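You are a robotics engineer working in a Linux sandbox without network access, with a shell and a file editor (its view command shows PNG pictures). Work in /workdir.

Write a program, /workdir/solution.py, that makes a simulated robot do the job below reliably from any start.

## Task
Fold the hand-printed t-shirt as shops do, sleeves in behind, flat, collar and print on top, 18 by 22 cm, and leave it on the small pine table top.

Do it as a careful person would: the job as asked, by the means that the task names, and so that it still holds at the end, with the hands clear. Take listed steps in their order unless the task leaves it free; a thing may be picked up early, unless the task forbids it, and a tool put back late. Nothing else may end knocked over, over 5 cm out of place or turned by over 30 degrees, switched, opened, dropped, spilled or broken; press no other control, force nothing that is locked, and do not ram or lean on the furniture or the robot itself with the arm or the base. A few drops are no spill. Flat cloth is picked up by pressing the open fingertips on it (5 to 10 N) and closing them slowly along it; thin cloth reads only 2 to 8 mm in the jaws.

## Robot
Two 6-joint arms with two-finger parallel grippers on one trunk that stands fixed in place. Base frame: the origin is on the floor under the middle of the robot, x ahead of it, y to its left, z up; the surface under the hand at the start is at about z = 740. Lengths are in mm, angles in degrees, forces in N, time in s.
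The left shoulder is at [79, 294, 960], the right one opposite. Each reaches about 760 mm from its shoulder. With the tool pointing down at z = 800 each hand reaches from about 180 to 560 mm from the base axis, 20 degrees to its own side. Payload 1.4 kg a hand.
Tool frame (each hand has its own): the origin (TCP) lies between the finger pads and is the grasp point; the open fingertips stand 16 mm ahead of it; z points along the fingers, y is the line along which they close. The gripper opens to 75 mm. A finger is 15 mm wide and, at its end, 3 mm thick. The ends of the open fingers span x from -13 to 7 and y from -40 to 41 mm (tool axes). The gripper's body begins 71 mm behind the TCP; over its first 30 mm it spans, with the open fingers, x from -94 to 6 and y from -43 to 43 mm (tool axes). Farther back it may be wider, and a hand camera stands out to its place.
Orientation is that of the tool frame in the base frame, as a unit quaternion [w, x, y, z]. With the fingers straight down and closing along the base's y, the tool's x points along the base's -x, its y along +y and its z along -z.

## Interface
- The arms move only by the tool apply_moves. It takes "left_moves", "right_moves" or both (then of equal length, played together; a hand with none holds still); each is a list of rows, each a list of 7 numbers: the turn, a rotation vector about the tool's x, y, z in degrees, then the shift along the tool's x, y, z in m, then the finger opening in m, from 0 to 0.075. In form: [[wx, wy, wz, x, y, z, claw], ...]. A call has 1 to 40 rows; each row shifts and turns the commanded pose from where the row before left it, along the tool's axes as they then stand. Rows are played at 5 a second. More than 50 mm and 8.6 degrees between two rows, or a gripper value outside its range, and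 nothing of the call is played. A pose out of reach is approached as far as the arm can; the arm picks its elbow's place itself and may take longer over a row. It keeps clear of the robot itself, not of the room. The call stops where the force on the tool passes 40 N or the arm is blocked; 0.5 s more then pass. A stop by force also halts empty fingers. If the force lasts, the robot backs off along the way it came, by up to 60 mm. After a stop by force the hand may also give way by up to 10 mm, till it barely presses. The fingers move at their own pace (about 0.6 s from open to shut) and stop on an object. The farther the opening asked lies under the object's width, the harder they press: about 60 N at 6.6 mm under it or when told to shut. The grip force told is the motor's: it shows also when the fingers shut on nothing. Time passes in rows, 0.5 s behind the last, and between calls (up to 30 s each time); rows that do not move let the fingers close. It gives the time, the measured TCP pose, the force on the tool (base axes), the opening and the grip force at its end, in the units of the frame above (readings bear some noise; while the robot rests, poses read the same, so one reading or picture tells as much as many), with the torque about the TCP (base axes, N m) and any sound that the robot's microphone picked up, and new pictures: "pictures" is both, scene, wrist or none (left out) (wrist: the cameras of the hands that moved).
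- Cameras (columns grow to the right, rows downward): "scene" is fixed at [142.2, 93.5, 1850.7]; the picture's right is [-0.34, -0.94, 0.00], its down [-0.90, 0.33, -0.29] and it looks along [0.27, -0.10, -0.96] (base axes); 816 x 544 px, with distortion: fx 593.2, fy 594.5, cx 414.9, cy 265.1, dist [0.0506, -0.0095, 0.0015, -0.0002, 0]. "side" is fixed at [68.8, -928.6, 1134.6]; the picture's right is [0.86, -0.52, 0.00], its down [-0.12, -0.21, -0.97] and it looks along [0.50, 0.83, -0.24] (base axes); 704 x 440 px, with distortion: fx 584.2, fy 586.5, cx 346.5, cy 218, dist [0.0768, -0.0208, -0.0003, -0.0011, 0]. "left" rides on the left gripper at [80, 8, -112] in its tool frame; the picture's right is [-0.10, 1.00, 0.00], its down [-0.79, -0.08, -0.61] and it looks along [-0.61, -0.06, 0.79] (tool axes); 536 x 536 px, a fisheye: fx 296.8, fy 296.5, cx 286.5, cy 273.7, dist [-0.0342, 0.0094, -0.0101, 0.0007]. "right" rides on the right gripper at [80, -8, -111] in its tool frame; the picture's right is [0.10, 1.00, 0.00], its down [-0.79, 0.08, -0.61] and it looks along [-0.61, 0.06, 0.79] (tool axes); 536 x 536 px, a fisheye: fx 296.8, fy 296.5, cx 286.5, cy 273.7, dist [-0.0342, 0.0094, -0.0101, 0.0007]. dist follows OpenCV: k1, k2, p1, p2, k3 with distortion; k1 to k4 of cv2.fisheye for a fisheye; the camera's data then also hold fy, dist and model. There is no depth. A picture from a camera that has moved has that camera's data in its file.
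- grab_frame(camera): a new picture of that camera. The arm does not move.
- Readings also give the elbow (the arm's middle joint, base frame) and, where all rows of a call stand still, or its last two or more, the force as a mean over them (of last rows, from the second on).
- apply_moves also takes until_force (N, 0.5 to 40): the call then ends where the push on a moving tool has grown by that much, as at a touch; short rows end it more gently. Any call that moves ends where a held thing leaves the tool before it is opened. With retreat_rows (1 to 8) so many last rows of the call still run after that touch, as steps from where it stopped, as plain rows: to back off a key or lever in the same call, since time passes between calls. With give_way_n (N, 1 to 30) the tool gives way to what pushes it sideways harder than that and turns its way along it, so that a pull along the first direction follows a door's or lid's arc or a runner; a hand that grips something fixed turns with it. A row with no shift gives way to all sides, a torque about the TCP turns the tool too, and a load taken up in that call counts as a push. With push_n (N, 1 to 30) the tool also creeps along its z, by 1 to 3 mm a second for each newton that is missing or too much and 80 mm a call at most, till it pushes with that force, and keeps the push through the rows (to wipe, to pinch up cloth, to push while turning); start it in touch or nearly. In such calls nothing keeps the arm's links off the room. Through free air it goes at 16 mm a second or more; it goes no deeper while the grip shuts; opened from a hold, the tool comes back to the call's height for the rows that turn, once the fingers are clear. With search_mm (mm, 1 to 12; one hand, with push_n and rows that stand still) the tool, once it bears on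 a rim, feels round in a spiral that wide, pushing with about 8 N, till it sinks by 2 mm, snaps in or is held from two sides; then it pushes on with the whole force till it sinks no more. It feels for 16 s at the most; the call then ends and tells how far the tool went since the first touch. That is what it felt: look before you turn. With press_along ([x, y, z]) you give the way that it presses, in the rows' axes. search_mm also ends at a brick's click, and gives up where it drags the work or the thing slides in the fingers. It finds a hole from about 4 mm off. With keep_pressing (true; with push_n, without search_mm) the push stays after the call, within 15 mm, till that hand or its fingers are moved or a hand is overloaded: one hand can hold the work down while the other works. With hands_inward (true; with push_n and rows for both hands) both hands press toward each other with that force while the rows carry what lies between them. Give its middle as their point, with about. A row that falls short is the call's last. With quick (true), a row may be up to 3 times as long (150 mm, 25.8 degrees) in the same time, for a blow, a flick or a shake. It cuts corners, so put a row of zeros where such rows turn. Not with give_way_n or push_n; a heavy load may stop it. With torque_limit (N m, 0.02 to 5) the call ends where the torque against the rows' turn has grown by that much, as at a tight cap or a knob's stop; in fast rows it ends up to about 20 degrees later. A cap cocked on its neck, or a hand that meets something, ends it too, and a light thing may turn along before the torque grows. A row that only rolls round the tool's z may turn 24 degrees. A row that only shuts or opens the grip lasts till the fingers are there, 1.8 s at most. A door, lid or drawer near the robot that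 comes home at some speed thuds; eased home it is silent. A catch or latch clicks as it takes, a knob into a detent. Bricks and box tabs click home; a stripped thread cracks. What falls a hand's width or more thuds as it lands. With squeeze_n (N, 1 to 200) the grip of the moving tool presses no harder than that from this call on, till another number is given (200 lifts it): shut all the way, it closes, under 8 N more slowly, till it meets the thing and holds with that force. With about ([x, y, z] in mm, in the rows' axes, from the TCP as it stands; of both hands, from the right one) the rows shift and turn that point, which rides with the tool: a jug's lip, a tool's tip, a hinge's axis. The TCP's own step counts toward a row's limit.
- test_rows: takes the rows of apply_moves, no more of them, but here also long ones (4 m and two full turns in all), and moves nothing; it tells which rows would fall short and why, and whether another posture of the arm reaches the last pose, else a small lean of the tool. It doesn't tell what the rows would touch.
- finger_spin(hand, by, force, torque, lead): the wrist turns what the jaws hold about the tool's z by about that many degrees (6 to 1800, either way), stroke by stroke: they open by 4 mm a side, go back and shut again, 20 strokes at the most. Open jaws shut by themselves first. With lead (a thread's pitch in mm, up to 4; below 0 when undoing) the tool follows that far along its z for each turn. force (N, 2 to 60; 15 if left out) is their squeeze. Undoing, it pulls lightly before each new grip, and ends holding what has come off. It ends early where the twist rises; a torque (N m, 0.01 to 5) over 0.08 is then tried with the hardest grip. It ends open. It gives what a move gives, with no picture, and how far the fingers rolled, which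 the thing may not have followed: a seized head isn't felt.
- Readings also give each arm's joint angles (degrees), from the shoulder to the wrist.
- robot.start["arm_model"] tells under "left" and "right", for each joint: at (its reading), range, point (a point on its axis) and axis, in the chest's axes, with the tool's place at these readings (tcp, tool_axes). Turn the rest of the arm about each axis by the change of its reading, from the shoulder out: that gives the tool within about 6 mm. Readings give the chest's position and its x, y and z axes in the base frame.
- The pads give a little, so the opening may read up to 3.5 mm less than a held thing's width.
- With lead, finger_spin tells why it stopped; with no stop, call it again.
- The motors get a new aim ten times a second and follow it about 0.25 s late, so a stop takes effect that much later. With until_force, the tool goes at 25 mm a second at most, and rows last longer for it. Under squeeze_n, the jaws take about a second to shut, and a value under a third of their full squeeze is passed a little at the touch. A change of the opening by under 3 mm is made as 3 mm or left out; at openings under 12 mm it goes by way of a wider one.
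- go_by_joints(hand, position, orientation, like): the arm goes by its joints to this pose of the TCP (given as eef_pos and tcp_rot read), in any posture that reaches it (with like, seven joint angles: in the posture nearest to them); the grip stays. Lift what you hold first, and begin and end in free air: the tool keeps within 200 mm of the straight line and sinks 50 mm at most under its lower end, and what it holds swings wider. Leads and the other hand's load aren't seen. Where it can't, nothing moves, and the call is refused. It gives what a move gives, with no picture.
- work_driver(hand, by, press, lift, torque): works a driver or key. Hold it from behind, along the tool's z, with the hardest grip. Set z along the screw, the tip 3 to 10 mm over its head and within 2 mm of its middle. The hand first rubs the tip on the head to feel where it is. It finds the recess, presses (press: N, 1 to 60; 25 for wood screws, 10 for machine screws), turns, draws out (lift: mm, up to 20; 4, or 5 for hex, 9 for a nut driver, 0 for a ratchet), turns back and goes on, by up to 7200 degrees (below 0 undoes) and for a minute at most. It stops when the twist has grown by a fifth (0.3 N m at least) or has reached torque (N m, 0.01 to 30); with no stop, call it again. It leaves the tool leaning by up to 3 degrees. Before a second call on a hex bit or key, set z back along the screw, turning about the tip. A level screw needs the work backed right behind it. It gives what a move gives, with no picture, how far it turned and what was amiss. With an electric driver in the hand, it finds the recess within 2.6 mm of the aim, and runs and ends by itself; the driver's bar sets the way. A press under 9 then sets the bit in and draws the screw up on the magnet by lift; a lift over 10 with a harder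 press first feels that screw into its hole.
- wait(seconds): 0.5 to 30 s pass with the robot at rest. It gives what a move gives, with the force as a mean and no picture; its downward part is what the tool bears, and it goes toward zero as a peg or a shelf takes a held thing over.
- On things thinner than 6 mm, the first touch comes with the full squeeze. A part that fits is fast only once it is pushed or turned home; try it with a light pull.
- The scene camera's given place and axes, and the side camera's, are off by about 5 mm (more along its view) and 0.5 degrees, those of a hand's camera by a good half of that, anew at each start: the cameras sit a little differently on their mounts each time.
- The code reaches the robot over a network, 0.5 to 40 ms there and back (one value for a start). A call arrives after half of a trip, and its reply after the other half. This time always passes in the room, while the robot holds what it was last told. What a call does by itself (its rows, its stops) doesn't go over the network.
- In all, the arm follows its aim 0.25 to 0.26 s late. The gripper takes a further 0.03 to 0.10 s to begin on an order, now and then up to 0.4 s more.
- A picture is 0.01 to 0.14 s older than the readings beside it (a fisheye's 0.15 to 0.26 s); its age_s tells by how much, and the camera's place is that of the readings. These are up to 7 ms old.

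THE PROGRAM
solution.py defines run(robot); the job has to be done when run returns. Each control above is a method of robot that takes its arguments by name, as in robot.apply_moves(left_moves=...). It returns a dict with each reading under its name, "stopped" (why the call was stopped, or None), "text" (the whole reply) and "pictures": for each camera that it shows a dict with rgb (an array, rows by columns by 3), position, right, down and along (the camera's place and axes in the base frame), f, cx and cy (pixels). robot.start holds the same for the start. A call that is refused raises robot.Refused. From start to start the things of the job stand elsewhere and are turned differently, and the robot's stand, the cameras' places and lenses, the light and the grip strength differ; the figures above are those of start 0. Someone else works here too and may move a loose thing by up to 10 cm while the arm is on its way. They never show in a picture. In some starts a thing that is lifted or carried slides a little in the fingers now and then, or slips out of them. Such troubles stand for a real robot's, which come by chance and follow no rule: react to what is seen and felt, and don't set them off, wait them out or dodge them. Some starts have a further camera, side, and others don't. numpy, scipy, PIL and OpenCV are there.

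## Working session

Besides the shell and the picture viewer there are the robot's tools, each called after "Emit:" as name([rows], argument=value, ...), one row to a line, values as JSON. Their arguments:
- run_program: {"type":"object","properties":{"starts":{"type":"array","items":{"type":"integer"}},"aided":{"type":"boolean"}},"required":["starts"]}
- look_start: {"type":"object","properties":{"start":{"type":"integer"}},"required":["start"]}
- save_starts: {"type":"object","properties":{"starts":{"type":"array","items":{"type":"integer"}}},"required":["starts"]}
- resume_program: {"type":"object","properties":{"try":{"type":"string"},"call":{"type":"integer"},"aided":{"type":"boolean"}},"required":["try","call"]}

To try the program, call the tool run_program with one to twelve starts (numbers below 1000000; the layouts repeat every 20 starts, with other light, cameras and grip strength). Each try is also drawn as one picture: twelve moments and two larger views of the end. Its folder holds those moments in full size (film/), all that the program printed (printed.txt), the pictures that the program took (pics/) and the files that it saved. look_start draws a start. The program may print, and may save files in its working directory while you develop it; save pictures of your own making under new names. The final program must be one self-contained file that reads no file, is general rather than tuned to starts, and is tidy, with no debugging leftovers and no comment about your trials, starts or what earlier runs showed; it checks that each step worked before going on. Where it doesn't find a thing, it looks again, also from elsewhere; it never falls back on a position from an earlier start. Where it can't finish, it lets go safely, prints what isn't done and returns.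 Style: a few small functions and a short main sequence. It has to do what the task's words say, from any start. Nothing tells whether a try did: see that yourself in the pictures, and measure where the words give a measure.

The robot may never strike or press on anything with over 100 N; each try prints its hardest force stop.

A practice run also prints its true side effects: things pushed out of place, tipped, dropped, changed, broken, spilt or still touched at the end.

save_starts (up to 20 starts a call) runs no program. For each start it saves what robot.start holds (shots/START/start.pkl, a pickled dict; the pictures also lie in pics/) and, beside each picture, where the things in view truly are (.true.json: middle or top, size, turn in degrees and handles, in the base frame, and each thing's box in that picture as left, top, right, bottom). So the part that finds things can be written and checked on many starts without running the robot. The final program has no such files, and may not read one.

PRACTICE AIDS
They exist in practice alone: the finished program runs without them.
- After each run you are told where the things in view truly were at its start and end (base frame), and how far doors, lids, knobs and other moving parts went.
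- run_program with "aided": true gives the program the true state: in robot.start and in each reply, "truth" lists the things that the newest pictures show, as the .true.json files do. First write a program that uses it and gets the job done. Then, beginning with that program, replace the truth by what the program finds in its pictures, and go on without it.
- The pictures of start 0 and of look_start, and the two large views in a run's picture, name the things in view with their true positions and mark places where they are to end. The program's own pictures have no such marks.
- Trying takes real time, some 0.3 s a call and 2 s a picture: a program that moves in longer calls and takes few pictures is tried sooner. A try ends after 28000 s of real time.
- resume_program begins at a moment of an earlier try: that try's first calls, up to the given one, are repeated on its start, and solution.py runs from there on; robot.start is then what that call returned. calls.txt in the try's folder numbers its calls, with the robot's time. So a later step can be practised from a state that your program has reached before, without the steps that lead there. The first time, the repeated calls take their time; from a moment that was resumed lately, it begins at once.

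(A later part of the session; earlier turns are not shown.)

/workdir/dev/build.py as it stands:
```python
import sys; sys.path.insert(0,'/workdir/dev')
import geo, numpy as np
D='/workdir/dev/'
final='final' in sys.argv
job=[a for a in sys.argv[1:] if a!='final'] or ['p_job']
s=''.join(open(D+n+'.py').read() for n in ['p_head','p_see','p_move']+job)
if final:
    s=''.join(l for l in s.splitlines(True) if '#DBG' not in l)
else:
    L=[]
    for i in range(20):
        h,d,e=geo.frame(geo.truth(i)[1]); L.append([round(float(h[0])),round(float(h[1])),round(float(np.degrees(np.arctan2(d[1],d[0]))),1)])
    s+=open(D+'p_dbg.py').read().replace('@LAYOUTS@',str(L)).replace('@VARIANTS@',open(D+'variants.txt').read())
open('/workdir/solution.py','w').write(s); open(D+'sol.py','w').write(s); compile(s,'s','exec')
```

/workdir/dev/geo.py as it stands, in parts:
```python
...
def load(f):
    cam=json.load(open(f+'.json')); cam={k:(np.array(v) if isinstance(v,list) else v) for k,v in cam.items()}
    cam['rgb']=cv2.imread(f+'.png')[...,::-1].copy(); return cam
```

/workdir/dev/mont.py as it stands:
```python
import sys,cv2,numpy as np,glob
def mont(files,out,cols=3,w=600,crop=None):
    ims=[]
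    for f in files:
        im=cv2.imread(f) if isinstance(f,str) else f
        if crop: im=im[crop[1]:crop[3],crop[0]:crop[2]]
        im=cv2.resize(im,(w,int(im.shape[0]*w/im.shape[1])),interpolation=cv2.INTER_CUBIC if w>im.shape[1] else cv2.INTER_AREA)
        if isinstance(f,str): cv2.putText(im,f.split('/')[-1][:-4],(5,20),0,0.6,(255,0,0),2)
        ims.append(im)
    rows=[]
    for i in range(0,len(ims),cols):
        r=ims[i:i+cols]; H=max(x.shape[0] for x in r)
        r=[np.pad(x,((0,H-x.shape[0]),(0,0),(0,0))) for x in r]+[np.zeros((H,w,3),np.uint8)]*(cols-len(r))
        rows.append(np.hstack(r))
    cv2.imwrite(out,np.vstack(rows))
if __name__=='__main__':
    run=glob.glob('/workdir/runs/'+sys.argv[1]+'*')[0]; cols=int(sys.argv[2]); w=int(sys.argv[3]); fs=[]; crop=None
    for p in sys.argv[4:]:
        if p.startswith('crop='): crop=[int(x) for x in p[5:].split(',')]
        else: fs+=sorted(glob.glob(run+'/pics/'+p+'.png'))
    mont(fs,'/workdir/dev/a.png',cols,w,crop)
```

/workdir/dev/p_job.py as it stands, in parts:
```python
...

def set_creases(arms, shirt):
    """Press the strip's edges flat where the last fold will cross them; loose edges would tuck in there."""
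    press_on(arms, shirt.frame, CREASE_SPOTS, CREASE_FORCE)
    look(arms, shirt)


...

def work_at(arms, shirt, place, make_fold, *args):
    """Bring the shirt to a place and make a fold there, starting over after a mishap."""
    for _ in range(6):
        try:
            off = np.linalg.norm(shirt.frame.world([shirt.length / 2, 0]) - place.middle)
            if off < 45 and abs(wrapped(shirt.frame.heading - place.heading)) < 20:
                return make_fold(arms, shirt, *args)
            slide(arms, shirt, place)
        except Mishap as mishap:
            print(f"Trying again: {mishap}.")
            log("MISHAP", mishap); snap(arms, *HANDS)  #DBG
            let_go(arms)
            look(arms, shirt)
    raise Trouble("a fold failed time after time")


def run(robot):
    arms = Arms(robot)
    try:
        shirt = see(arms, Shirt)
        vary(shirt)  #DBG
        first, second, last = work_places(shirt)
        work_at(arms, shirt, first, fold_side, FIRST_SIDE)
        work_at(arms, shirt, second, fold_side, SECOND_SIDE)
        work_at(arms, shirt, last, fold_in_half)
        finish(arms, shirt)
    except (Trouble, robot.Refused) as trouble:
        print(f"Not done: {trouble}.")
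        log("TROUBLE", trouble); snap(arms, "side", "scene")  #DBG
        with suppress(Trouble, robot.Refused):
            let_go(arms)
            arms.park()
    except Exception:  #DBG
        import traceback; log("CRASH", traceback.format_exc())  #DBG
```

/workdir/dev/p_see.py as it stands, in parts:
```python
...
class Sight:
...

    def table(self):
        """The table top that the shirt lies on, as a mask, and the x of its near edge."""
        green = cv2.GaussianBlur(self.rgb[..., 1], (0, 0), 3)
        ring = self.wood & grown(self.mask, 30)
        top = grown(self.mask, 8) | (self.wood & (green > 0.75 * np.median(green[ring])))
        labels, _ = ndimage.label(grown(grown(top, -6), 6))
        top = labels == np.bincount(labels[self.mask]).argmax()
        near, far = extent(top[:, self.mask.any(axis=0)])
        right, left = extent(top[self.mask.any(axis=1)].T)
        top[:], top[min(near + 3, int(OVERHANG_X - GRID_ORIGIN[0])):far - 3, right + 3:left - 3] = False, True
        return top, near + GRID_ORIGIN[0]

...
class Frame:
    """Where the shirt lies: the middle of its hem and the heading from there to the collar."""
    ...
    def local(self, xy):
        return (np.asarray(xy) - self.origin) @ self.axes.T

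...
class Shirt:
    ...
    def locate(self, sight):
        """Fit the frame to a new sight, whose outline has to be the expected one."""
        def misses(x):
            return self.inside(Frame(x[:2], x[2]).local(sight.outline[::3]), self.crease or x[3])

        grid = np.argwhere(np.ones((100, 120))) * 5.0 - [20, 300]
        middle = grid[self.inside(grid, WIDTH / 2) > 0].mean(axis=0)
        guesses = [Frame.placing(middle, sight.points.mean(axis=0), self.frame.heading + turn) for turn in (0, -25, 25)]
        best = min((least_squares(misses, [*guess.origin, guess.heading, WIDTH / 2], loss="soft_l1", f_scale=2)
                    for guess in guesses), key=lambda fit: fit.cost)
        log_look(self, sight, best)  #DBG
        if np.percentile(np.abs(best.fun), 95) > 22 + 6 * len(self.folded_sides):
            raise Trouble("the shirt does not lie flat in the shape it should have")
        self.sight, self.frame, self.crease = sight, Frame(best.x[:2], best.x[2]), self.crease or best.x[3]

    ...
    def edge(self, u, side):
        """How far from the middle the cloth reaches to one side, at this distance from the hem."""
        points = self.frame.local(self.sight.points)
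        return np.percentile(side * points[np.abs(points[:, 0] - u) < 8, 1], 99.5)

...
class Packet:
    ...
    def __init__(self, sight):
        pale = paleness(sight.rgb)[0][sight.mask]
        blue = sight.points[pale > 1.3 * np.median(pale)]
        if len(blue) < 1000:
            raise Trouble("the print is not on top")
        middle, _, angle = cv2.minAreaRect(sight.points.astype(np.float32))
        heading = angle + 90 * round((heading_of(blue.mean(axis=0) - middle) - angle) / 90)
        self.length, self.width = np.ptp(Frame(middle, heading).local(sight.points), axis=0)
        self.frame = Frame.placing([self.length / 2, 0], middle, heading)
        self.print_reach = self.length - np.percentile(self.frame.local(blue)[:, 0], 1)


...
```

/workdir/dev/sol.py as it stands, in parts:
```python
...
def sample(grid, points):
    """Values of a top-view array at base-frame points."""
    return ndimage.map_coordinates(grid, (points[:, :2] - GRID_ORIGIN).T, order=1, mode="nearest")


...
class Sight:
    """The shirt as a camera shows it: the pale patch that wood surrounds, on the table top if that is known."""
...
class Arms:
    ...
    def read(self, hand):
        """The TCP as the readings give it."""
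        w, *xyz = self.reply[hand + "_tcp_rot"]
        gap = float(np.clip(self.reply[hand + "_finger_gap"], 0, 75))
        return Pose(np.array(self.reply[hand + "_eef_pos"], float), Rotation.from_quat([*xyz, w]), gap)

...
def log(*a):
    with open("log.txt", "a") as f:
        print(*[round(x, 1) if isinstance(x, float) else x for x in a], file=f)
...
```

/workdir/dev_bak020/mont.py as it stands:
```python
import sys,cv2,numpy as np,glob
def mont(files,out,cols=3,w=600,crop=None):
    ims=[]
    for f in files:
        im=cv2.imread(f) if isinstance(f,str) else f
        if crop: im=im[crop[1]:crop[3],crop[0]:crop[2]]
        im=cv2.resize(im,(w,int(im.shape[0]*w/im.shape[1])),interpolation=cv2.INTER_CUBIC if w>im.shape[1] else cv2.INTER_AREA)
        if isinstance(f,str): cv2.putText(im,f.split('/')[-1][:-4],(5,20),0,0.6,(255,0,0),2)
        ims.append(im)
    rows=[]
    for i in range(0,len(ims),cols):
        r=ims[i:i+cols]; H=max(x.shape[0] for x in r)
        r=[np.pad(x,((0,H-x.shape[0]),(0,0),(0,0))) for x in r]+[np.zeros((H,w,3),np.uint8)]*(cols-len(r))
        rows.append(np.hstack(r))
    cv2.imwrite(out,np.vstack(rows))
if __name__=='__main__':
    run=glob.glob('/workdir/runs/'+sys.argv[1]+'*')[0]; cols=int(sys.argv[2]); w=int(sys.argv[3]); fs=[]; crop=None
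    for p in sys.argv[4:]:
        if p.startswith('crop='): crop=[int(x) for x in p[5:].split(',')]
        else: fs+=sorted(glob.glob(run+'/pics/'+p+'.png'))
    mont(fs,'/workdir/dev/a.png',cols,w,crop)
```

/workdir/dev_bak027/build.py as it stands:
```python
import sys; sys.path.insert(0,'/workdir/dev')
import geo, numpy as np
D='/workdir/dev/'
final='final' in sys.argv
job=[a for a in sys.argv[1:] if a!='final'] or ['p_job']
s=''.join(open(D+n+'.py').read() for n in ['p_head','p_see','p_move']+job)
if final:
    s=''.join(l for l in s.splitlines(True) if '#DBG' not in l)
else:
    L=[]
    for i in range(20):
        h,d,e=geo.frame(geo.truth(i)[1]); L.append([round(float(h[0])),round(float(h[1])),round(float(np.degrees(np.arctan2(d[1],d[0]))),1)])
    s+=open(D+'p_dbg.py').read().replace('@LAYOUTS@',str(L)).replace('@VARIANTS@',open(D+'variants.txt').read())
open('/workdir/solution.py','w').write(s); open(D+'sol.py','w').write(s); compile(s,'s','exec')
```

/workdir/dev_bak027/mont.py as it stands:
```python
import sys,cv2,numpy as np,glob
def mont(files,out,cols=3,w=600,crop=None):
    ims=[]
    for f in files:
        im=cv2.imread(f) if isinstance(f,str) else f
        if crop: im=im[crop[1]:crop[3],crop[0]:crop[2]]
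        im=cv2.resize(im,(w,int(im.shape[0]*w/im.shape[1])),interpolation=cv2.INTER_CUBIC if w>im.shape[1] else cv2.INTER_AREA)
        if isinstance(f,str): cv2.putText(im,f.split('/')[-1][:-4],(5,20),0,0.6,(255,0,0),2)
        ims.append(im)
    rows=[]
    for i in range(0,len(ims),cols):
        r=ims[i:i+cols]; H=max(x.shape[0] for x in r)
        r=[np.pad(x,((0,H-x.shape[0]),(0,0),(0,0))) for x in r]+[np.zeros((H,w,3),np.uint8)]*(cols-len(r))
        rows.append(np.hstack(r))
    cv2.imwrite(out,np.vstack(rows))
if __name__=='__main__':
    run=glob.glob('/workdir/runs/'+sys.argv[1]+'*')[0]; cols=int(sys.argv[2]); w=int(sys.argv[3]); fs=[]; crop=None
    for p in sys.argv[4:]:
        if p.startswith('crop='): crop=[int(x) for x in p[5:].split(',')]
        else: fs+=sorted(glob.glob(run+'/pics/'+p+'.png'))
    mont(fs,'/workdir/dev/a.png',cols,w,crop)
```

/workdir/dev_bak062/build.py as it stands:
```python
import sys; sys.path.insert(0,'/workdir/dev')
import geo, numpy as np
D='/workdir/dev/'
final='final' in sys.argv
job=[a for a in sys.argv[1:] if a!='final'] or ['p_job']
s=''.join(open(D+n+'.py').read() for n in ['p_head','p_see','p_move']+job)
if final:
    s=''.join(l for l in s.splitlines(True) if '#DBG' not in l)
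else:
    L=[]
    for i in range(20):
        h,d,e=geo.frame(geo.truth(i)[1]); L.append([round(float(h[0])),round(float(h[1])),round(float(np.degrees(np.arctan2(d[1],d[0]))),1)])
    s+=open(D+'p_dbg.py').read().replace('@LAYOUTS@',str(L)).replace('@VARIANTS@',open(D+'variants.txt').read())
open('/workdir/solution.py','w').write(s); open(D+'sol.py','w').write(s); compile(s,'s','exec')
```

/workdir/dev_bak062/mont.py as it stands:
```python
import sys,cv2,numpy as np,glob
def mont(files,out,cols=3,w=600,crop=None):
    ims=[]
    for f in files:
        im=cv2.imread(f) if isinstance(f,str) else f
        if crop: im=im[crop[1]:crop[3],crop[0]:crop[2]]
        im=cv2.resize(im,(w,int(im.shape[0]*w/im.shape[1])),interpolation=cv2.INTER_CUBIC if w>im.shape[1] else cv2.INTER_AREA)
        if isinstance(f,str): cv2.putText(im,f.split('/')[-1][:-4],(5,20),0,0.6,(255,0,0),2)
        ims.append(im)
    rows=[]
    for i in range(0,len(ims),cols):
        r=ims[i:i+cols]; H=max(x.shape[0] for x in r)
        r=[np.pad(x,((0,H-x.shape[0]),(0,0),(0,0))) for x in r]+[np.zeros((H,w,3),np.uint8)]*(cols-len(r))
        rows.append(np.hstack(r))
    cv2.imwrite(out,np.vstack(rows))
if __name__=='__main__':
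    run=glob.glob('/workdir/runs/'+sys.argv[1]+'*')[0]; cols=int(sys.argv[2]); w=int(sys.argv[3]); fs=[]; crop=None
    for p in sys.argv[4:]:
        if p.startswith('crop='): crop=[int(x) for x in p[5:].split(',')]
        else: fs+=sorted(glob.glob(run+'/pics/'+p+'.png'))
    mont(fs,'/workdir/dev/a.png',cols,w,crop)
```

View /workdir/dev/a.png

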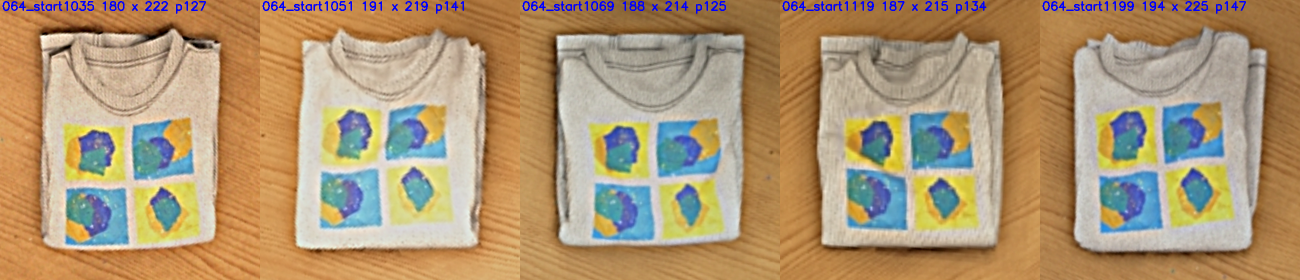

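View /workdir/runs/064_start1119/film.png

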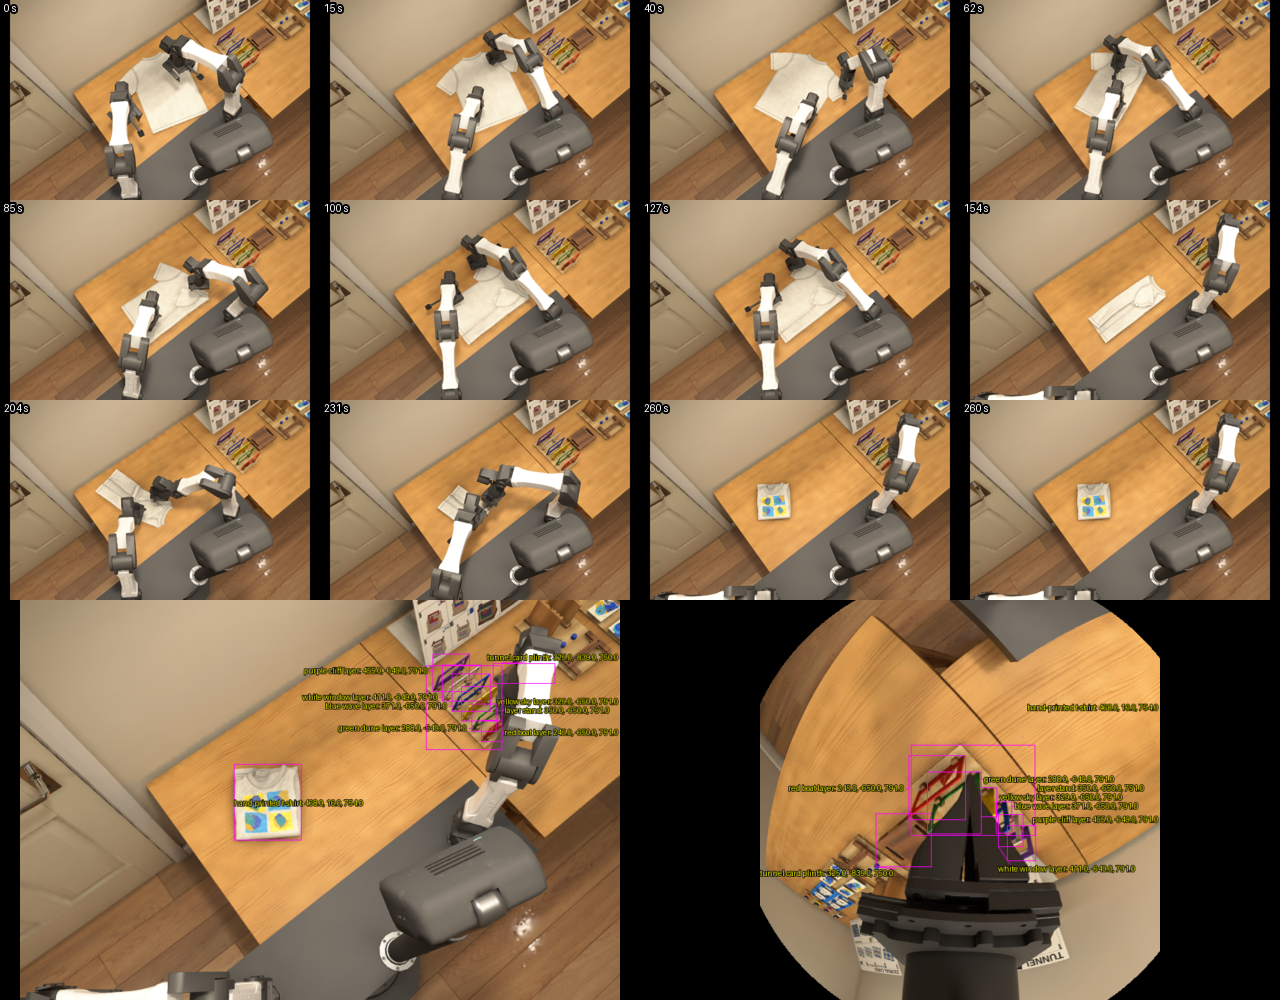

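View /workdir/runs/064_start59/film.png

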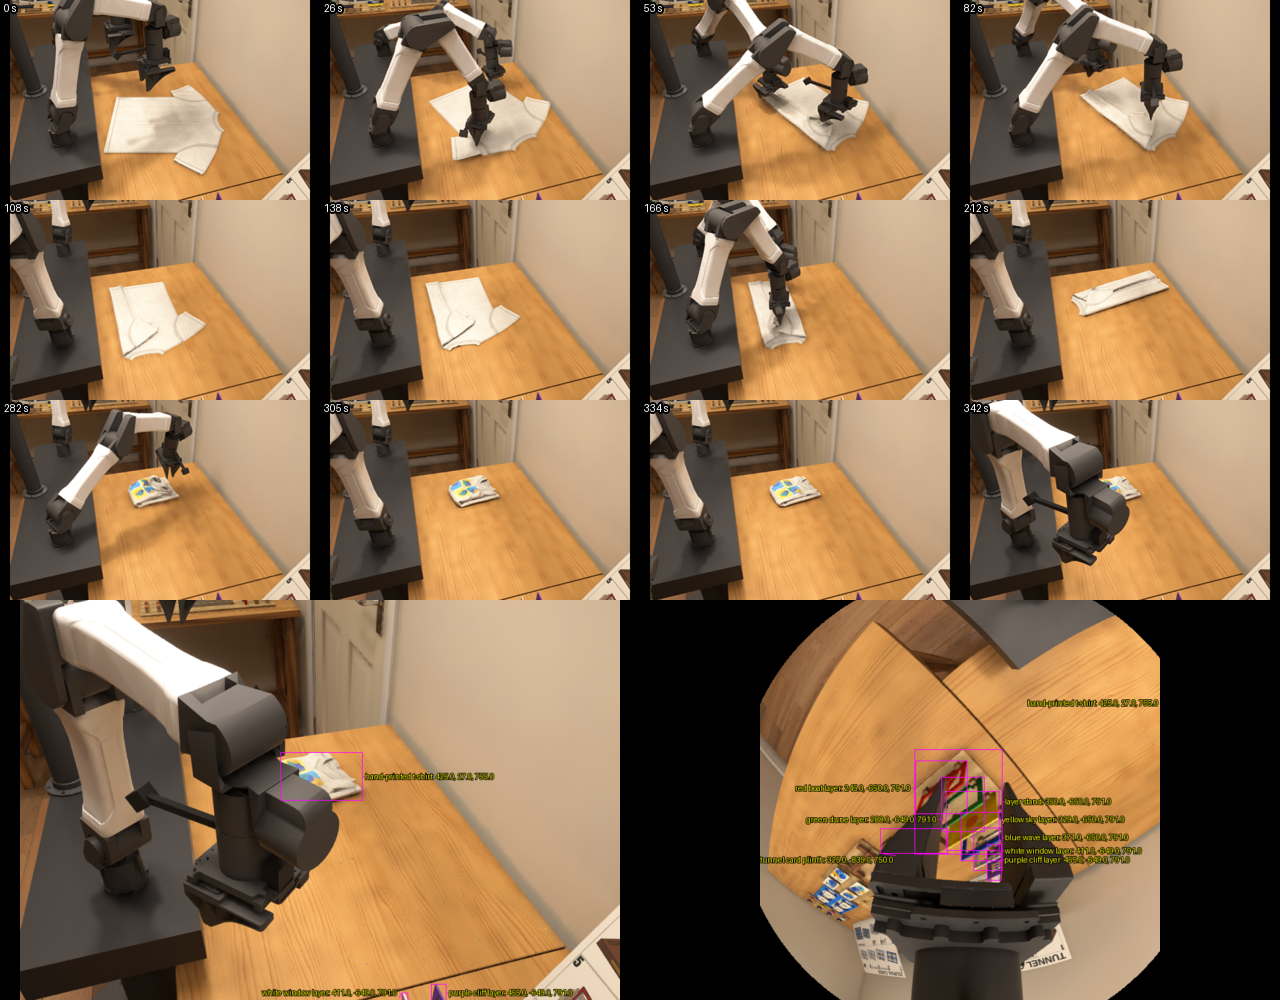

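```bash
cd /workdir && cat dev/t28.py; python3 dev/t28.py 063 064; grep -n "PACKET\|truth" runs/064_start1119/log.txt | cut -c1-330; n=$(grep -n "PACKET" runs/064_start1119/log.txt | head -1 | cut -d: -f1); sed -n "$((n)),\$p" runs/064_start1119/log.txt | cut -c1-170
```

```text
import sys,cv2
sys.path.insert(0,'/workdir/dev')
from mont import mont
ims=[]
for a in sys.argv[1:]:
    im=cv2.imread('/workdir/runs/'+a.replace('_','_start')+'/view_turned.png')[:,150:430]
    im=cv2.resize(im,None,fx=1.5,fy=1.5,interpolation=cv2.INTER_CUBIC)
    g=cv2.GaussianBlur(im,(0,0),8); im=cv2.addWeighted(im,2.6,g,-1.75,0)
    cv2.putText(im,a,(5,20),0,0.7,(255,0,0),2); ims.append(im)
mont(ims,'/workdir/dev/a.png',6,320)
475:PACKET 181.2 219.7 129.7
476:   truth {'centre': [405.0, -6.0, 755.0], 'corners': [[293.0, 56.0, 746.0], [334.0, -110.0, 756.0], [533.0, -69.0, 753.0], [498.0, 105.0, 751.0]], 'top_z': 806.0, 'own_corners': [[509.0, 48.0, 756.0], [510.0, 3.0, 767.0], [446.0, -19.0, 754.0], [425.0, -54.0, 757.0]], 'lies_open': 0.26, 'neck': [451.0, -8.0, 791.0]}
504:PACKET 186.8 215.1 133.7
505:   truth {'centre': [468.0, 16.0, 754.0], 'corners': [[342.0, -4.0, 748.0], [509.0, -118.0, 753.0], [610.0, 27.0, 752.0], [438.0, 139.0, 755.0]], 'top_z': 777.0, 'own_corners': [[576.0, -21.0, 755.0], [544.0, -50.0, 753.0], [485.0, -21.0, 754.0], [446.0, -32.0, 759.0]], 'lies_open': 0.26, 'neck': [551.0, -39.0, 750.0]}
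PACKET 181.2 219.7 129.7
   truth {'centre': [405.0, -6.0, 755.0], 'corners': [[293.0, 56.0, 746.0], [334.0, -110.0, 756.0], [533.0, -69.0, 753.0], [498.0, 105.0, 751.0]], 'top_z': 806.0, 'own_co
[144] t=244.3 real=1354 {} stop=None
      l tip [214.6 550.9 970.8] off [ 0.2  0.4 -0.1] [-0.2  0.1 -0.3] F [-0.3, 0.3, 0.3] gap 24.4
      r tip [ 205.  -509.7  978.1] off [-0.2  0.8 -0.4] [0.  0.1 0.3] F [0.2, 1.0, -1.0] gap 23.9
[145] t=248.2 real=1358 {} stop=None
      l tip [353.7  49.7 809.2] off [ 4.5 -1.8  6.2] [-0.2 -0.6  0.5] F [-0.4, 0.2, 1.1] gap 0.0
      r tip [375.6 -60.6 807.5] off [0.4 1.  4.5] [ 0.6 -0.4 -0.3] F [0.1, 1.1, 0.2] gap 0.0
[146] t=249.4 real=1362 {} stop=None
      l tip [348.5  53.4 781.4] off [3.9 0.2 4.6] [-0.  -0.3  0.4] F [0.7, -0.5, 0.7] gap 0.0
      r tip [374.5 -61.8 782.5] off [-0.3  0.7  4. ] [ 0.4 -0.2 -0.1] F [-0.5, 0.3, 0.4] gap 0.0
[147] t=250.3 real=1367 {} stop=None
      l tip [348.9  51.7 773.6] off [3.6 0.5 5.2] [ 0.  -0.3  0.3] F [-0.1, 0.0, 0.7] gap 0.0
      r tip [375.7 -61.2 771.7] off [0.2 1.1 2.7] [ 0.3 -0.2 -0.2] F [-0.1, 0.3, 1.3] gap 0.0
[148] t=251.7 real=1379 {} stop=None
      l tip [397.5  64.  770.7] off [-2.   0.6  2.9] [ 0.  0. -0.] F [-2.6, 0.6, 0.9] gap 0.0
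      r tip [427.8 -49.5 773. ] off [-1.2  0.7  2.7] [ 0.5 -0.3 -0. ] F [-1.6, -1.3, 0.3] gap 0.0
[149] t=253.0 real=1394 {} stop=None
      l tip [457.1  76.1 772.7] off [-2.   0.3  2.5] [0.1 0.  0.1] F [-2.8, 1.9, 0.9] gap 0.0
      r tip [483.6 -36.7 773.6] off [-0.8  0.7  3.4] [ 0.5 -0.5 -0. ] F [-0.8, -0.7, 0.4] gap 0.0
[150] t=254.5 real=1409 {} stop=None
      l tip [529.4  90.8 774.9] off [-1.7 -2.   4.4] [ 0.1 -0.1  0.2] F [-1.7, 0.6, 1.0] gap 0.0
      r tip [554.4 -20.  775.5] off [-1.6  0.7  5.9] [ 0.3 -0.4 -0.1] F [-1.7, 0.1, 0.0] gap 0.0
[151] t=255.6 real=1417 {} stop=None
      l tip [508.6  94.4 793.4] off [ -2.7   4.  -10.3] [0.5 1.2 0.2] F [-0.7, 0.5, -1.2] gap 0.0
      r tip [534.2 -27.3 793.1] off [-3.1 -2.1 -9. ] [-0.6  0.7  0.1] F [0.5, -0.3, -0.4] gap 0.0
[152] t=256.8 real=1418 {} stop=None
      l tip [505.7  97.1 845.3] off [-2.9  2.7 -9.7] [0.5 1.2 0.4] F [0.0, 0.8, -1.8] gap 0.0
      r tip [531.7 -28.8 845.4] off [-2.4 -1.6 -9.6] [-0.6  0.8  0.1] F [0.4, 0.2, -1.9] gap 0.0
PACKET 186.8 215.1 133.7
   truth {'centre': [468.0, 16.0, 754.0], 'corners': [[342.0, -4.0, 748.0], [509.0, -118.0, 753.0], [610.0, 27.0, 752.0], [438.0, 139.0, 755.0]], 'top_z': 777.0, 'own_cor[ WARN:0@0.007] global loadsave.cpp:275 findDecoder imread_('/workdir/runs/063/view_turned.png'): can't open/read file: check file path/integrity
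Traceback (most recent call last):
  File "/workdir/dev/t28.py", line 6, in <module>
    im=cv2.imread('/workdir/runs/'+a.replace('_','_start')+'/view_turned.png')[:,150:430]
       ~~~~~~~~~~~~~~~~~~~~~~~~~~~~~~~~~~~~~~~~~~~~~~~~~~~~~~~~~~~~~~~~~~~~~~~^^^^^^^^^^^
TypeError: 'NoneType' object is not subscriptable
```

View /workdir/dev/a.png

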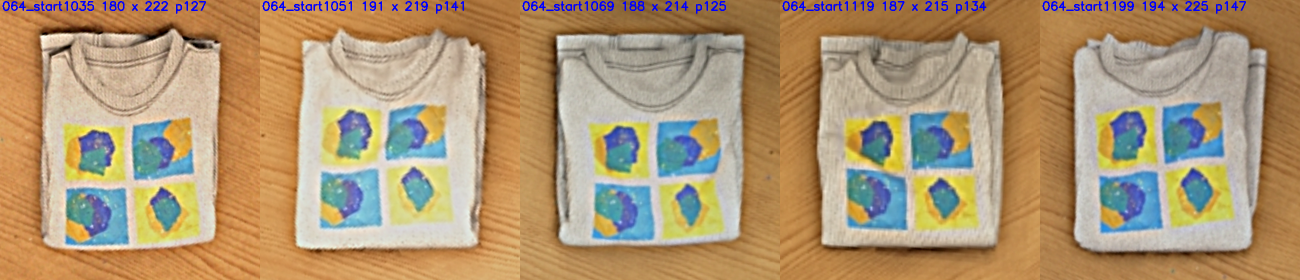

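```bash
cd /workdir && python3 dev/t28.py 064_1035 064_1069 064_1119 064_1199 064_1051 063_42 063_43 063_44 063_46 063_57 063_38 063_54
```

```text
(no output)
```

View /workdir/dev/a.png

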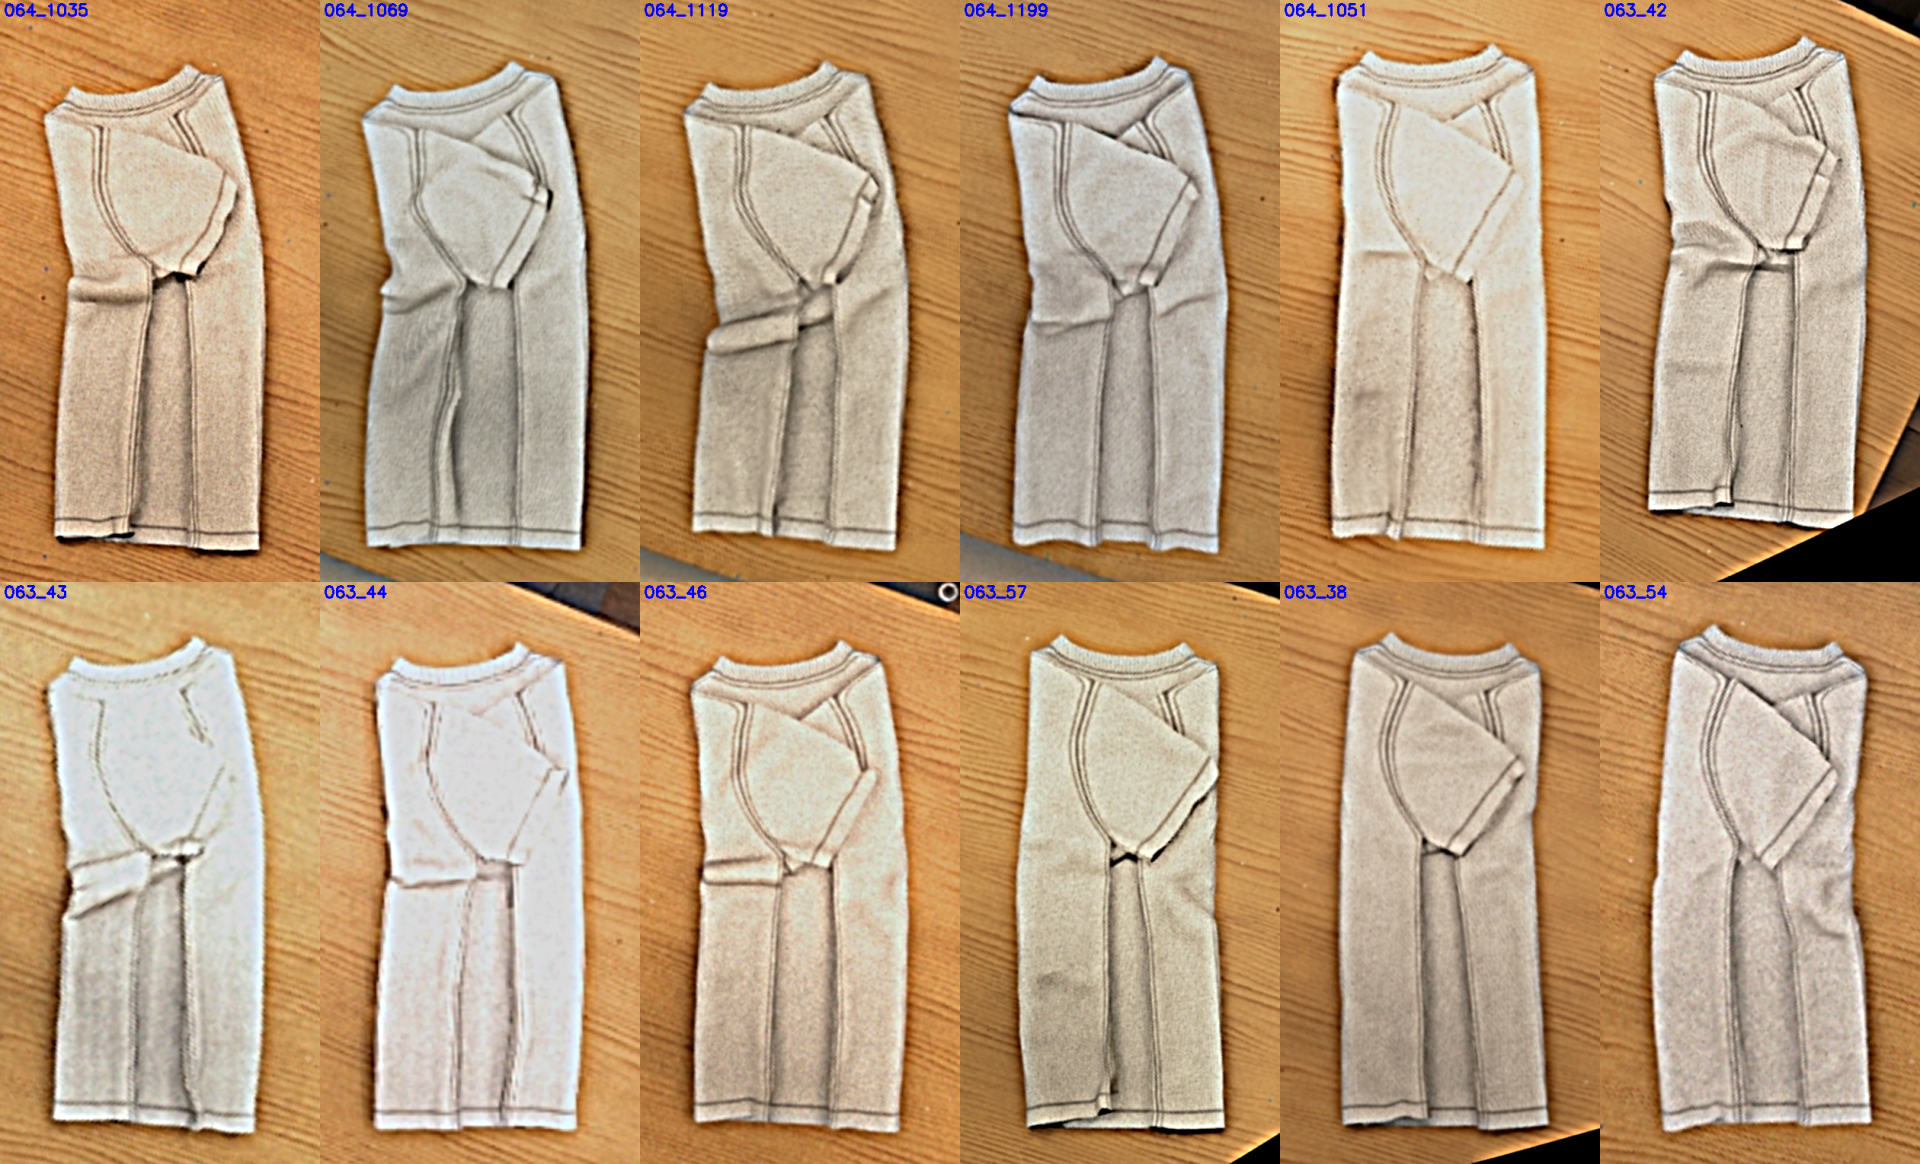

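```bash
cd /workdir && cat dev/t8.py; ls runs/064_start59/pics | tail -12; cat runs/064_start59/pics/$(ls runs/064_start59/pics | grep scene.json | tail -1) | head -c 900; echo; grep -A1 PACKET runs/064_start59/log.txt | cut -c1-200
```

```text
import sys; sys.path.insert(0,'/workdir/dev')
import glob, json, cv2, numpy as np, pickle
from mont import mont
from sol import *
def cam(f):
    c=json.load(open(f[:-4]+'.json')); c={k:(np.array(v) if isinstance(v,list) else v) for k,v in c.items()}; c['rgb']=cv2.imread(f)[...,::-1].copy(); return c
ims=[]
args=sys.argv[1:]; idx=-1
if args[0].lstrip('-').isdigit() and args[0][0]=='-': idx=int(args.pop(0))
if len(args)==1 and '_' not in args[0]: args=sorted([d.split('/')[-1] for d in glob.glob(f'/workdir/runs/{args[0]}_*')],key=lambda d:int(d.split('start')[1]))
for d in args:
    fs=sorted(glob.glob(f'/workdir/runs/{d}/pics/*_scene.png'))
    table=Sight(cam(fs[1]),743).table()[0]
    try: s=Sight(cam(fs[idx]),743,table)
    except Trouble: continue
    try: P=Packet(s)
    except Trouble: continue
    F=Frame(P.frame.world([P.length/2,0]),P.frame.heading+180)
    uv=np.moveaxis(np.mgrid[140:-140:-0.5,130:-130:-0.5],0,-1); p=(F.world(uv)-GRID_ORIGIN).astype(np.float32)
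    im=cv2.remap(s.rgb[...,::-1].copy(),p[...,1],p[...,0],cv2.INTER_CUBIC)
    g=cv2.GaussianBlur(im,(0,0),10); im=cv2.addWeighted(im,1.8,g,-0.95,0)
    t='%s %.0f x %.0f p%.0f'%(d,P.width,P.length,P.print_reach); print(t,end='; ')
    cv2.putText(im,t,(4,20),0,0.8,(255,0,0),2); ims.append(im)
mont(ims,'/workdir/dev/a.png',6 if len(ims)>10 else 5,260)
281_scene.json
281_scene.png
299_scene.json
299_scene.png
303_side.json
303_side.png
304_scene.json
304_scene.png
305_side.json
305_side.png
306_scene.json
306_scene.png
{"position": [194.8, -952.8, 1462.1], "right": [0.9612, -0.2759, 0.0], "down": [-0.1647, -0.5737, -0.8023], "along": [0.2214, 0.7712, -0.5969], "f": 719.2, "cx": 414.9, "cy": 265.1, "fy": 720.9, "dist": [0.0506, -0.0095, 0.0015, -0.0002, 0], "model": "radial", "age_s": 0.088}
PACKET 224.2 216.6 124.0
   truth {'centre': [414.0, 25.0, 757.0], 'corners': [[335.0, 97.0, 753.0], [331.0, -64.0, 759.0], [533.0, -48.0, 753.0], [516.0, 126.0, 751.0]], 'top_z': 802.0, 'own_corners': [[523.0, 68.0, 755.0], 
--
PACKET 212.3 213.4 132.9
   truth {'centre': [419.0, 25.0, 756.0], 'corners': [[335.0, 98.0, 753.0], [342.0, -64.0, 769.0], [534.0, -48.0, 753.0], [517.0, 127.0, 751.0]], 'top_z': 791.0, 'own_corners': [[523.0, 69.0, 754.0], 
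--
PACKET 213.1 202.7 136.0
   truth {'centre': [425.0, 27.0, 755.0], 'corners': [[337.0, 96.0, 750.0], [350.0, -66.0, 759.0], [545.0, -39.0, 753.0], [514.0, 135.0, 751.0]], 'top_z': 788.0, 'own_corners': [[525.0, 78.0, 754.0], 
```

```bash
cd /workdir && cat > dev/t32.py <<'E'
import sys; sys.path.insert(0,'/workdir/dev')
import glob, json, cv2, numpy as np, re, ast
from sol import *
def cam(f):
    c=json.load(open(f[:-4]+'.json')); c={k:(np.array(v) if isinstance(v,list) else v) for k,v in c.items()}; c['rgb']=cv2.imread(f)[...,::-1].copy(); return c
for d in sorted(glob.glob('/workdir/runs/06[34]_*')):
    fs=sorted(glob.glob(f'{d}/pics/*_scene.png'))
    if d.endswith('063_start59'): continue
    table=Sight(cam(fs[1]),743).table()[0]
    s=Sight(cam(fs[-3 if d.endswith('59') else -1]),743,table)
    t=ast.literal_eval([l for l in open(d+'/log.txt') if 'truth' in l][-1].strip()[6:]); c=np.array(t['corners'])[:,:2]
    e=np.linalg.norm(c-np.roll(c,1,0),axis=1); sides=sorted([(e[0]+e[2])/2,(e[1]+e[3])/2])
    out=[]; P0=s.points
    for th in (0,10,16):
        beyond=s.eye[:2]+(P0-s.eye[:2])*(s.eye[2]-s.z)/(s.eye[2]-s.z-th)
        pts=P0[sample(s.depth,beyond)>-0.6]
        m,sz,a=cv2.minAreaRect(pts.astype(np.float32)); out.append('%3.0f x %3.0f off %s'%(*sorted(sz),np.round(m-np.array(t['centre'][:2]))))
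    print(d[-13:],np.round(sides),out)
E
python3 dev/t32.py
```

```text
s/063_start38 [175. 198.] ['184 x 216 off [16.  3.]', '183 x 214 off [17.  3.]', '182 x 213 off [18.  3.]']
s/063_start41 [175. 198.] ['182 x 217 off [6. 7.]', '179 x 215 off [5. 5.]', '177 x 213 off [5. 4.]']
s/063_start42 [175. 194.] ['182 x 219 off [ 8. -0.]', '181 x 217 off [ 9. -0.]', '180 x 215 off [10. -0.]']
s/063_start43 [174. 193.] ['186 x 226 off [4. 5.]', '183 x 225 off [5. 4.]', '181 x 223 off [6. 3.]']
s/063_start44 [176. 197.] ['186 x 216 off [3. 4.]', '183 x 215 off [3. 2.]', '181 x 215 off [3. 1.]']
s/063_start45 [173. 192.] ['183 x 223 off [0. 3.]', '182 x 223 off [1. 3.]', '181 x 221 off [1. 2.]']
s/063_start46 [177. 201.] ['185 x 217 off [2. 2.]', '184 x 216 off [2. 1.]', '183 x 214 off [1. 1.]']
s/063_start48 [178. 201.] ['185 x 218 off [9. 0.]', '184 x 217 off [8. 1.]', '183 x 216 off [8. 1.]']
s/063_start50 [169. 198.] ['183 x 218 off [12. 11.]', '181 x 217 off [12. 11.]', '180 x 216 off [13. 11.]']
s/063_start54 [175. 198.] ['187 x 218 off [10.  3.]', '185 x 215 off [8. 3.]', '183 x 213 off [7. 4.]']
s/063_start57 [170. 199.] ['180 x 220 off [-11.  -2.]', '179 x 216 off [-9. -0.]', '178 x 214 off [-8.  1.]']
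064_start1035 [176. 200.] ['180 x 222 off [6. 6.]', '179 x 219 off [7. 7.]', '177 x 216 off [8. 8.]']
064_start1051 [177. 199.] ['191 x 219 off [-1. 15.]', '185 x 220 off [-3. 12.]', '183 x 218 off [-3. 11.]']
064_start1069 [179. 205.] ['188 x 214 off [13. -1.]', '185 x 213 off [12.  0.]', '182 x 212 off [11.  1.]']
064_start1119 [174. 204.] ['187 x 215 off [15.  8.]', '186 x 211 off [13.  9.]', '185 x 208 off [12.  9.]']
064_start1199 [176. 195.] ['194 x 225 off [12.  1.]', '193 x 220 off [9. 1.]', '192 x 217 off [8. 1.]']
s/064_start59 [170. 189.] ['203 x 213 off [ 7. 23.]', '189 x 206 off [ 4. 16.]', '180 x 202 off [ 3. 11.]']
```

```bash
cd /workdir && python3 - <<'E'
import glob,re,numpy as np
for d in sorted(glob.glob('runs/06[34]_*')):
    L=open(d+'/log.txt').read().splitlines()
    i=[k for k,l in enumerate(L) if l.startswith('slide') and l.endswith('-170')][-1]
    mx=float(re.search(r'float64\(([-0-9.]+)\)',L[i]).group(1)); out=[]
    for l in [l for l in L[i:] if l.startswith('look')][:2]:
        m=re.match(r'look \[([^]]*)\] (\S+)',l); o=np.array(m.group(1).split(),float); h=float(m.group(2))
        c=o+225*np.array([np.cos(np.radians(h)),np.sin(np.radians(h))])
        out.append((np.round(c-[mx,25]).tolist(),round(np.linalg.norm(c-[mx,25])),round((h+170+180)%360-180)))
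    print(d[5:],out)
E
```

```text
063_start38 [([-16.0, -13.0], 20, 8), ([-15.0, -14.0], 20, 7)]
063_start41 [([-5.0, -5.0], 7, 2), ([5.0, -8.0], 10, 6)]
063_start42 [([-11.0, -2.0], 11, 9), ([24.0, 4.0], 25, 16)]
063_start43 [([-16.0, -11.0], 20, 6), ([-6.0, -12.0], 14, 9)]
063_start44 [([-21.0, -2.0], 21, 9), ([-16.0, -6.0], 17, 12)]
063_start45 [([-12.0, -5.0], 13, 5), ([-2.0, -7.0], 7, 7)]
063_start46 [([-15.0, -9.0], 18, 6), ([-6.0, -12.0], 13, 10)]
063_start48 [([-15.0, -10.0], 18, 13), ([9.0, -5.0], 10, 18)]
063_start50 [([-2.0, -6.0], 6, 7), ([9.0, -6.0], 11, 10)]
063_start54 [([-10.0, -12.0], 16, 8), ([-7.0, -13.0], 15, 8)]
063_start57 [([-9.0, -7.0], 12, 6), ([-7.0, -10.0], 12, 8)]
063_start59 [([-12.0, -3.0], 13, 3), ([-12.0, -3.0], 13, 3)]
064_start1035 [([-20.0, -13.0], 24, 7), ([-8.0, -13.0], 15, 11)]
064_start1051 [([-9.0, 1.0], 9, 2), ([5.0, -1.0], 5, 4)]
064_start1069 [([-12.0, -9.0], 14, 7), ([-6.0, -12.0], 13, 12)]
064_start1119 [([-11.0, -10.0], 15, 5), ([-0.0, -13.0], 13, 9)]
064_start1199 [([-7.0, -9.0], 11, 4), ([7.0, -10.0], 12, 8)]
064_start59 [([-15.0, 6.0], 16, 4), ([10.0, 7.0], 12, 9)]
```

```bash
cd /workdir && python3 - <<'E'
p='dev/p_job.py'; s=open(p).read()
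s=s.replace('''    set_creases(arms, shirt)
    span =''','''    span =''')
s=s.replace('''        work_at(arms, shirt, last, fold_in_half)
''','''        work_at(arms, shirt, last, set_creases)
        work_at(arms, shirt, last, fold_in_half)
''')
s=s.replace('''def work_at(arms, shirt, place, make_fold, *args):
    """Bring the shirt to a place and make a fold there, starting over after a mishap."""''','''def work_at(arms, shirt, place, step, *args):
    """Bring the shirt to a place and do a step there, starting over after a mishap."""''')
s=s.replace('return make_fold(arms, shirt, *args)','return step(arms, shirt, *args)').replace('"a fold failed time after time"','"a step failed time after time"')
open(p,'w').write(s)
p='dev/p_see.py'; s=open(p).read()
s=s.replace('> 22 + 6 * len','> 22 + 9 * len')
s=s.replace('''    def table(self):
''','''    def footprint(self, height):
        """The points under a thing of this height, whose top a slanted view shows beyond its far edge."""
        eye, over = self.eye[:2], self.eye[2] - self.z
        return self.points[sample(self.depth, eye + (self.points - eye) * over / (over - height)) > -0.5]

    def table(self):
''')
s=s.replace('''        middle, _, angle = cv2.minAreaRect(sight.points.astype(np.float32))
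''','''        points = sight.footprint(10)
        middle, _, angle = cv2.minAreaRect(points.astype(np.float32))
''')
s=s.replace('np.ptp(Frame(middle, heading).local(sight.points), axis=0)','np.ptp(Frame(middle, heading).local(points), axis=0)')
open(p,'w').write(s)
E
python3 dev/build.py; python3 dev/names.py | head -2; cat dev/resume.py; grep -n "grab_frame" runs/063_start48/calls.txt | tr '\n' ';'; grep -n "^look" -B4 runs/063_start48/log.txt | grep "t=\|look" | cut -c1-100
```

```text
undefined {}
unused ['__init__', 'run', '_']
# builds a solution.py that resumes run 027 before the shoulder pinch; argv[1] = python code run before the fold
import sys,re,json,glob,base64,subprocess,numpy as np,cv2
subprocess.run(['python3','/workdir/dev/build.py'],check=True)
sys.path.insert(0,'/workdir/dev')
import sol
def cam(f):
    c=json.load(open(f[:-4]+'.json')); c={k:(np.array(v) if isinstance(v,list) else v) for k,v in c.items()}; c['rgb']=cv2.imread(f)[...,::-1].copy(); return c
S={}
for s in (38,46,54,48,22,53,56):
    d='/workdir/runs/027_start%d'%s; t=open(d+'/log.txt').read(); t0=t[:t.index('   shoulders')]
    v=lambda x:[float(y) for y in x.split()]
    m=re.findall(r'look \[(.*?)\] (\S+)',t0)[-1]
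    f=sorted(glob.glob(d+'/pics/*_scene.png'))[1]
    C=[l.split() for l in open(d+'/calls.txt') if l[0].isdigit()]; seq=''.join({'apply_moves':'a','grab_frame':'g','go_by_joints':'j','wait':'w'}[c[3]] for c in C)
    i=seq.rindex('jg',0,seq.rindex('aggaggaag'))+1; R,tm=int(C[i][0]),float(C[i][1])
    S[s]=dict(call=R,time=tm,frame=(v(m[0]),float(m[1])),error={h:v(re.findall(r'calibrate %s \[(.*?)\]'%h,t0)[-1]) for h in sol.HANDS},
       cam=json.load(open(f[:-4]+'.json')),png=base64.b64encode(cv2.imencode('.jpg',cv2.imread(f),[1,97])[1]).decode())
    print(s,R,tm,end='; ')
src=open('/workdir/solution.py').read()+'''
import base64
STATES=%r
def run(robot):
    pos=np.array(robot.start["pictures"]["scene"]["position"])
    st=min(STATES.values(),key=lambda s:np.linalg.norm(pos-s["cam"]["position"]))
    c={k:(np.array(v) if isinstance(v,list) else v) for k,v in st["cam"].items()}
    c["rgb"]=cv2.imdecode(np.frombuffer(base64.b64decode(st["png"]),np.uint8),1)[...,::-1].copy()
    shirt=Shirt(Sight(c,TABLE_Z+3)); shirt.folded_sides=[-1,1]; shirt.frame=Frame(*st["frame"])
    arms=Arms.__new__(Arms); arms.robot=robot; arms.reply=robot.wait(seconds=0.5)
    arms.rest={h:resting_pose(h,pos) for h in HANDS}; arms.aim=dict(arms.rest)
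    arms.error={h:np.array(st["error"][h]) for h in HANDS}; arms.leeway={h:LATER_LEEWAY for h in HANDS}; arms.offsets={h:[] for h in HANDS}
    shirt.locate(Sight(robot.start["pictures"]["scene"],TABLE_Z+3,shirt.table))
    fold_in_half(arms,shirt)
    p=see(arms,Packet,shirt.table); snap(arms,"side","scene")
    print(round(p.width),round(p.length),round(p.print_reach),"real",round(_time.time()-_T0))
%s
'''%(S,sys.argv[1] if len(sys.argv)>1 else '')
compile(src,'s','exec'); open('/workdir/solution.py','w').write(src)
4:4 4.4 s grab_frame;7:7 10.2 s grab_frame;21:21 29.1 s grab_frame;24:24 34.8 s grab_frame;30:30 41.4 s grab_frame;31:31 41.4 s grab_frame;55:55 68.2 s grab_frame;58:58 73.3 s grab_frame;71:71 90.2 s grab_frame;74:74 96.5 s grab_frame;81:81 104.1 s grab_frame;82:82 104.1 s grab_frame;106:106 131.3 s grab_frame;109:109 136.8 s grab_frame;127:127 161.0 s grab_frame;147:147 191.6 s grab_frame;150:150 198.6 s grab_frame;157:157 206.3 s grab_frame;158:158 206.3 s grab_frame;160:160 210.5 s grab_frame;161:161 210.5 s grab_frame;164:164 215.7 s grab_frame;167:167 218.4 s grab_frame;171:171 223.0 s grab_frame;172:172 223.4 s grab_frame;173:173 223.5 s grab_frame;185:185 240.1 s grab_frame;186:186 240.5 s grab_frame;187:187 240.6 s grab_frame;203:203 265.4 s grab_frame;204:204 265.8 s grab_frame;205:205 265.9 s grab_frame;45-[14] t=26.0 real=197 {} stop=None
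48:look [426.2  75.4] -67.4 stray 5.2 
132-[42] t=64.8 real=549 {} stop=None
135:look [413.4  67.5] -66.1 stray 4.8 [93, 91, 89, 89, 90]
173-[54] t=86.8 real=847 {} stop=None
176:look [348.8 109.4] -91.4 stray 2.7 [95, 91, 88, 88, 88]
263-[83] t=127.7 real=1509 {} stop=None
266:look [353.4 114.8] -90.5 stray 5.1 [174, 177, 177, 173, 167]
319-[100] t=157.2 real=1840 {} stop=None
323:look [692.1 101.4] -157.3 stray 16.9 [177, 178, 176, 172, 159]
372-[117] t=188.1 real=2005 {} stop=None
375:look [706.8 125.6] -151.9 stray 21.4 [175, 180, 178, 172, 167]
```

```bash
cd /workdir && sed -i "s/for s in (38,46,54,48,22,53,56):/for s in (48,42):/; s#runs/027_start#runs/063_start#; s/arms.rest={h:resting_pose(h,pos) for h in HANDS}; arms.aim=dict(arms.rest)/arms.aim={h:resting_pose(h,REST_SWING) for h in HANDS}/; s/^    fold_in_half(arms,shirt)/    last=work_places(shirt)[2]; slide(arms,shirt,last); work_at(arms,shirt,last,fold_in_half); finish(arms,shirt)/" dev/resume.py && python3 dev/resume.py
```

```text
48 147 191.6; 42 149 192.0; 
```

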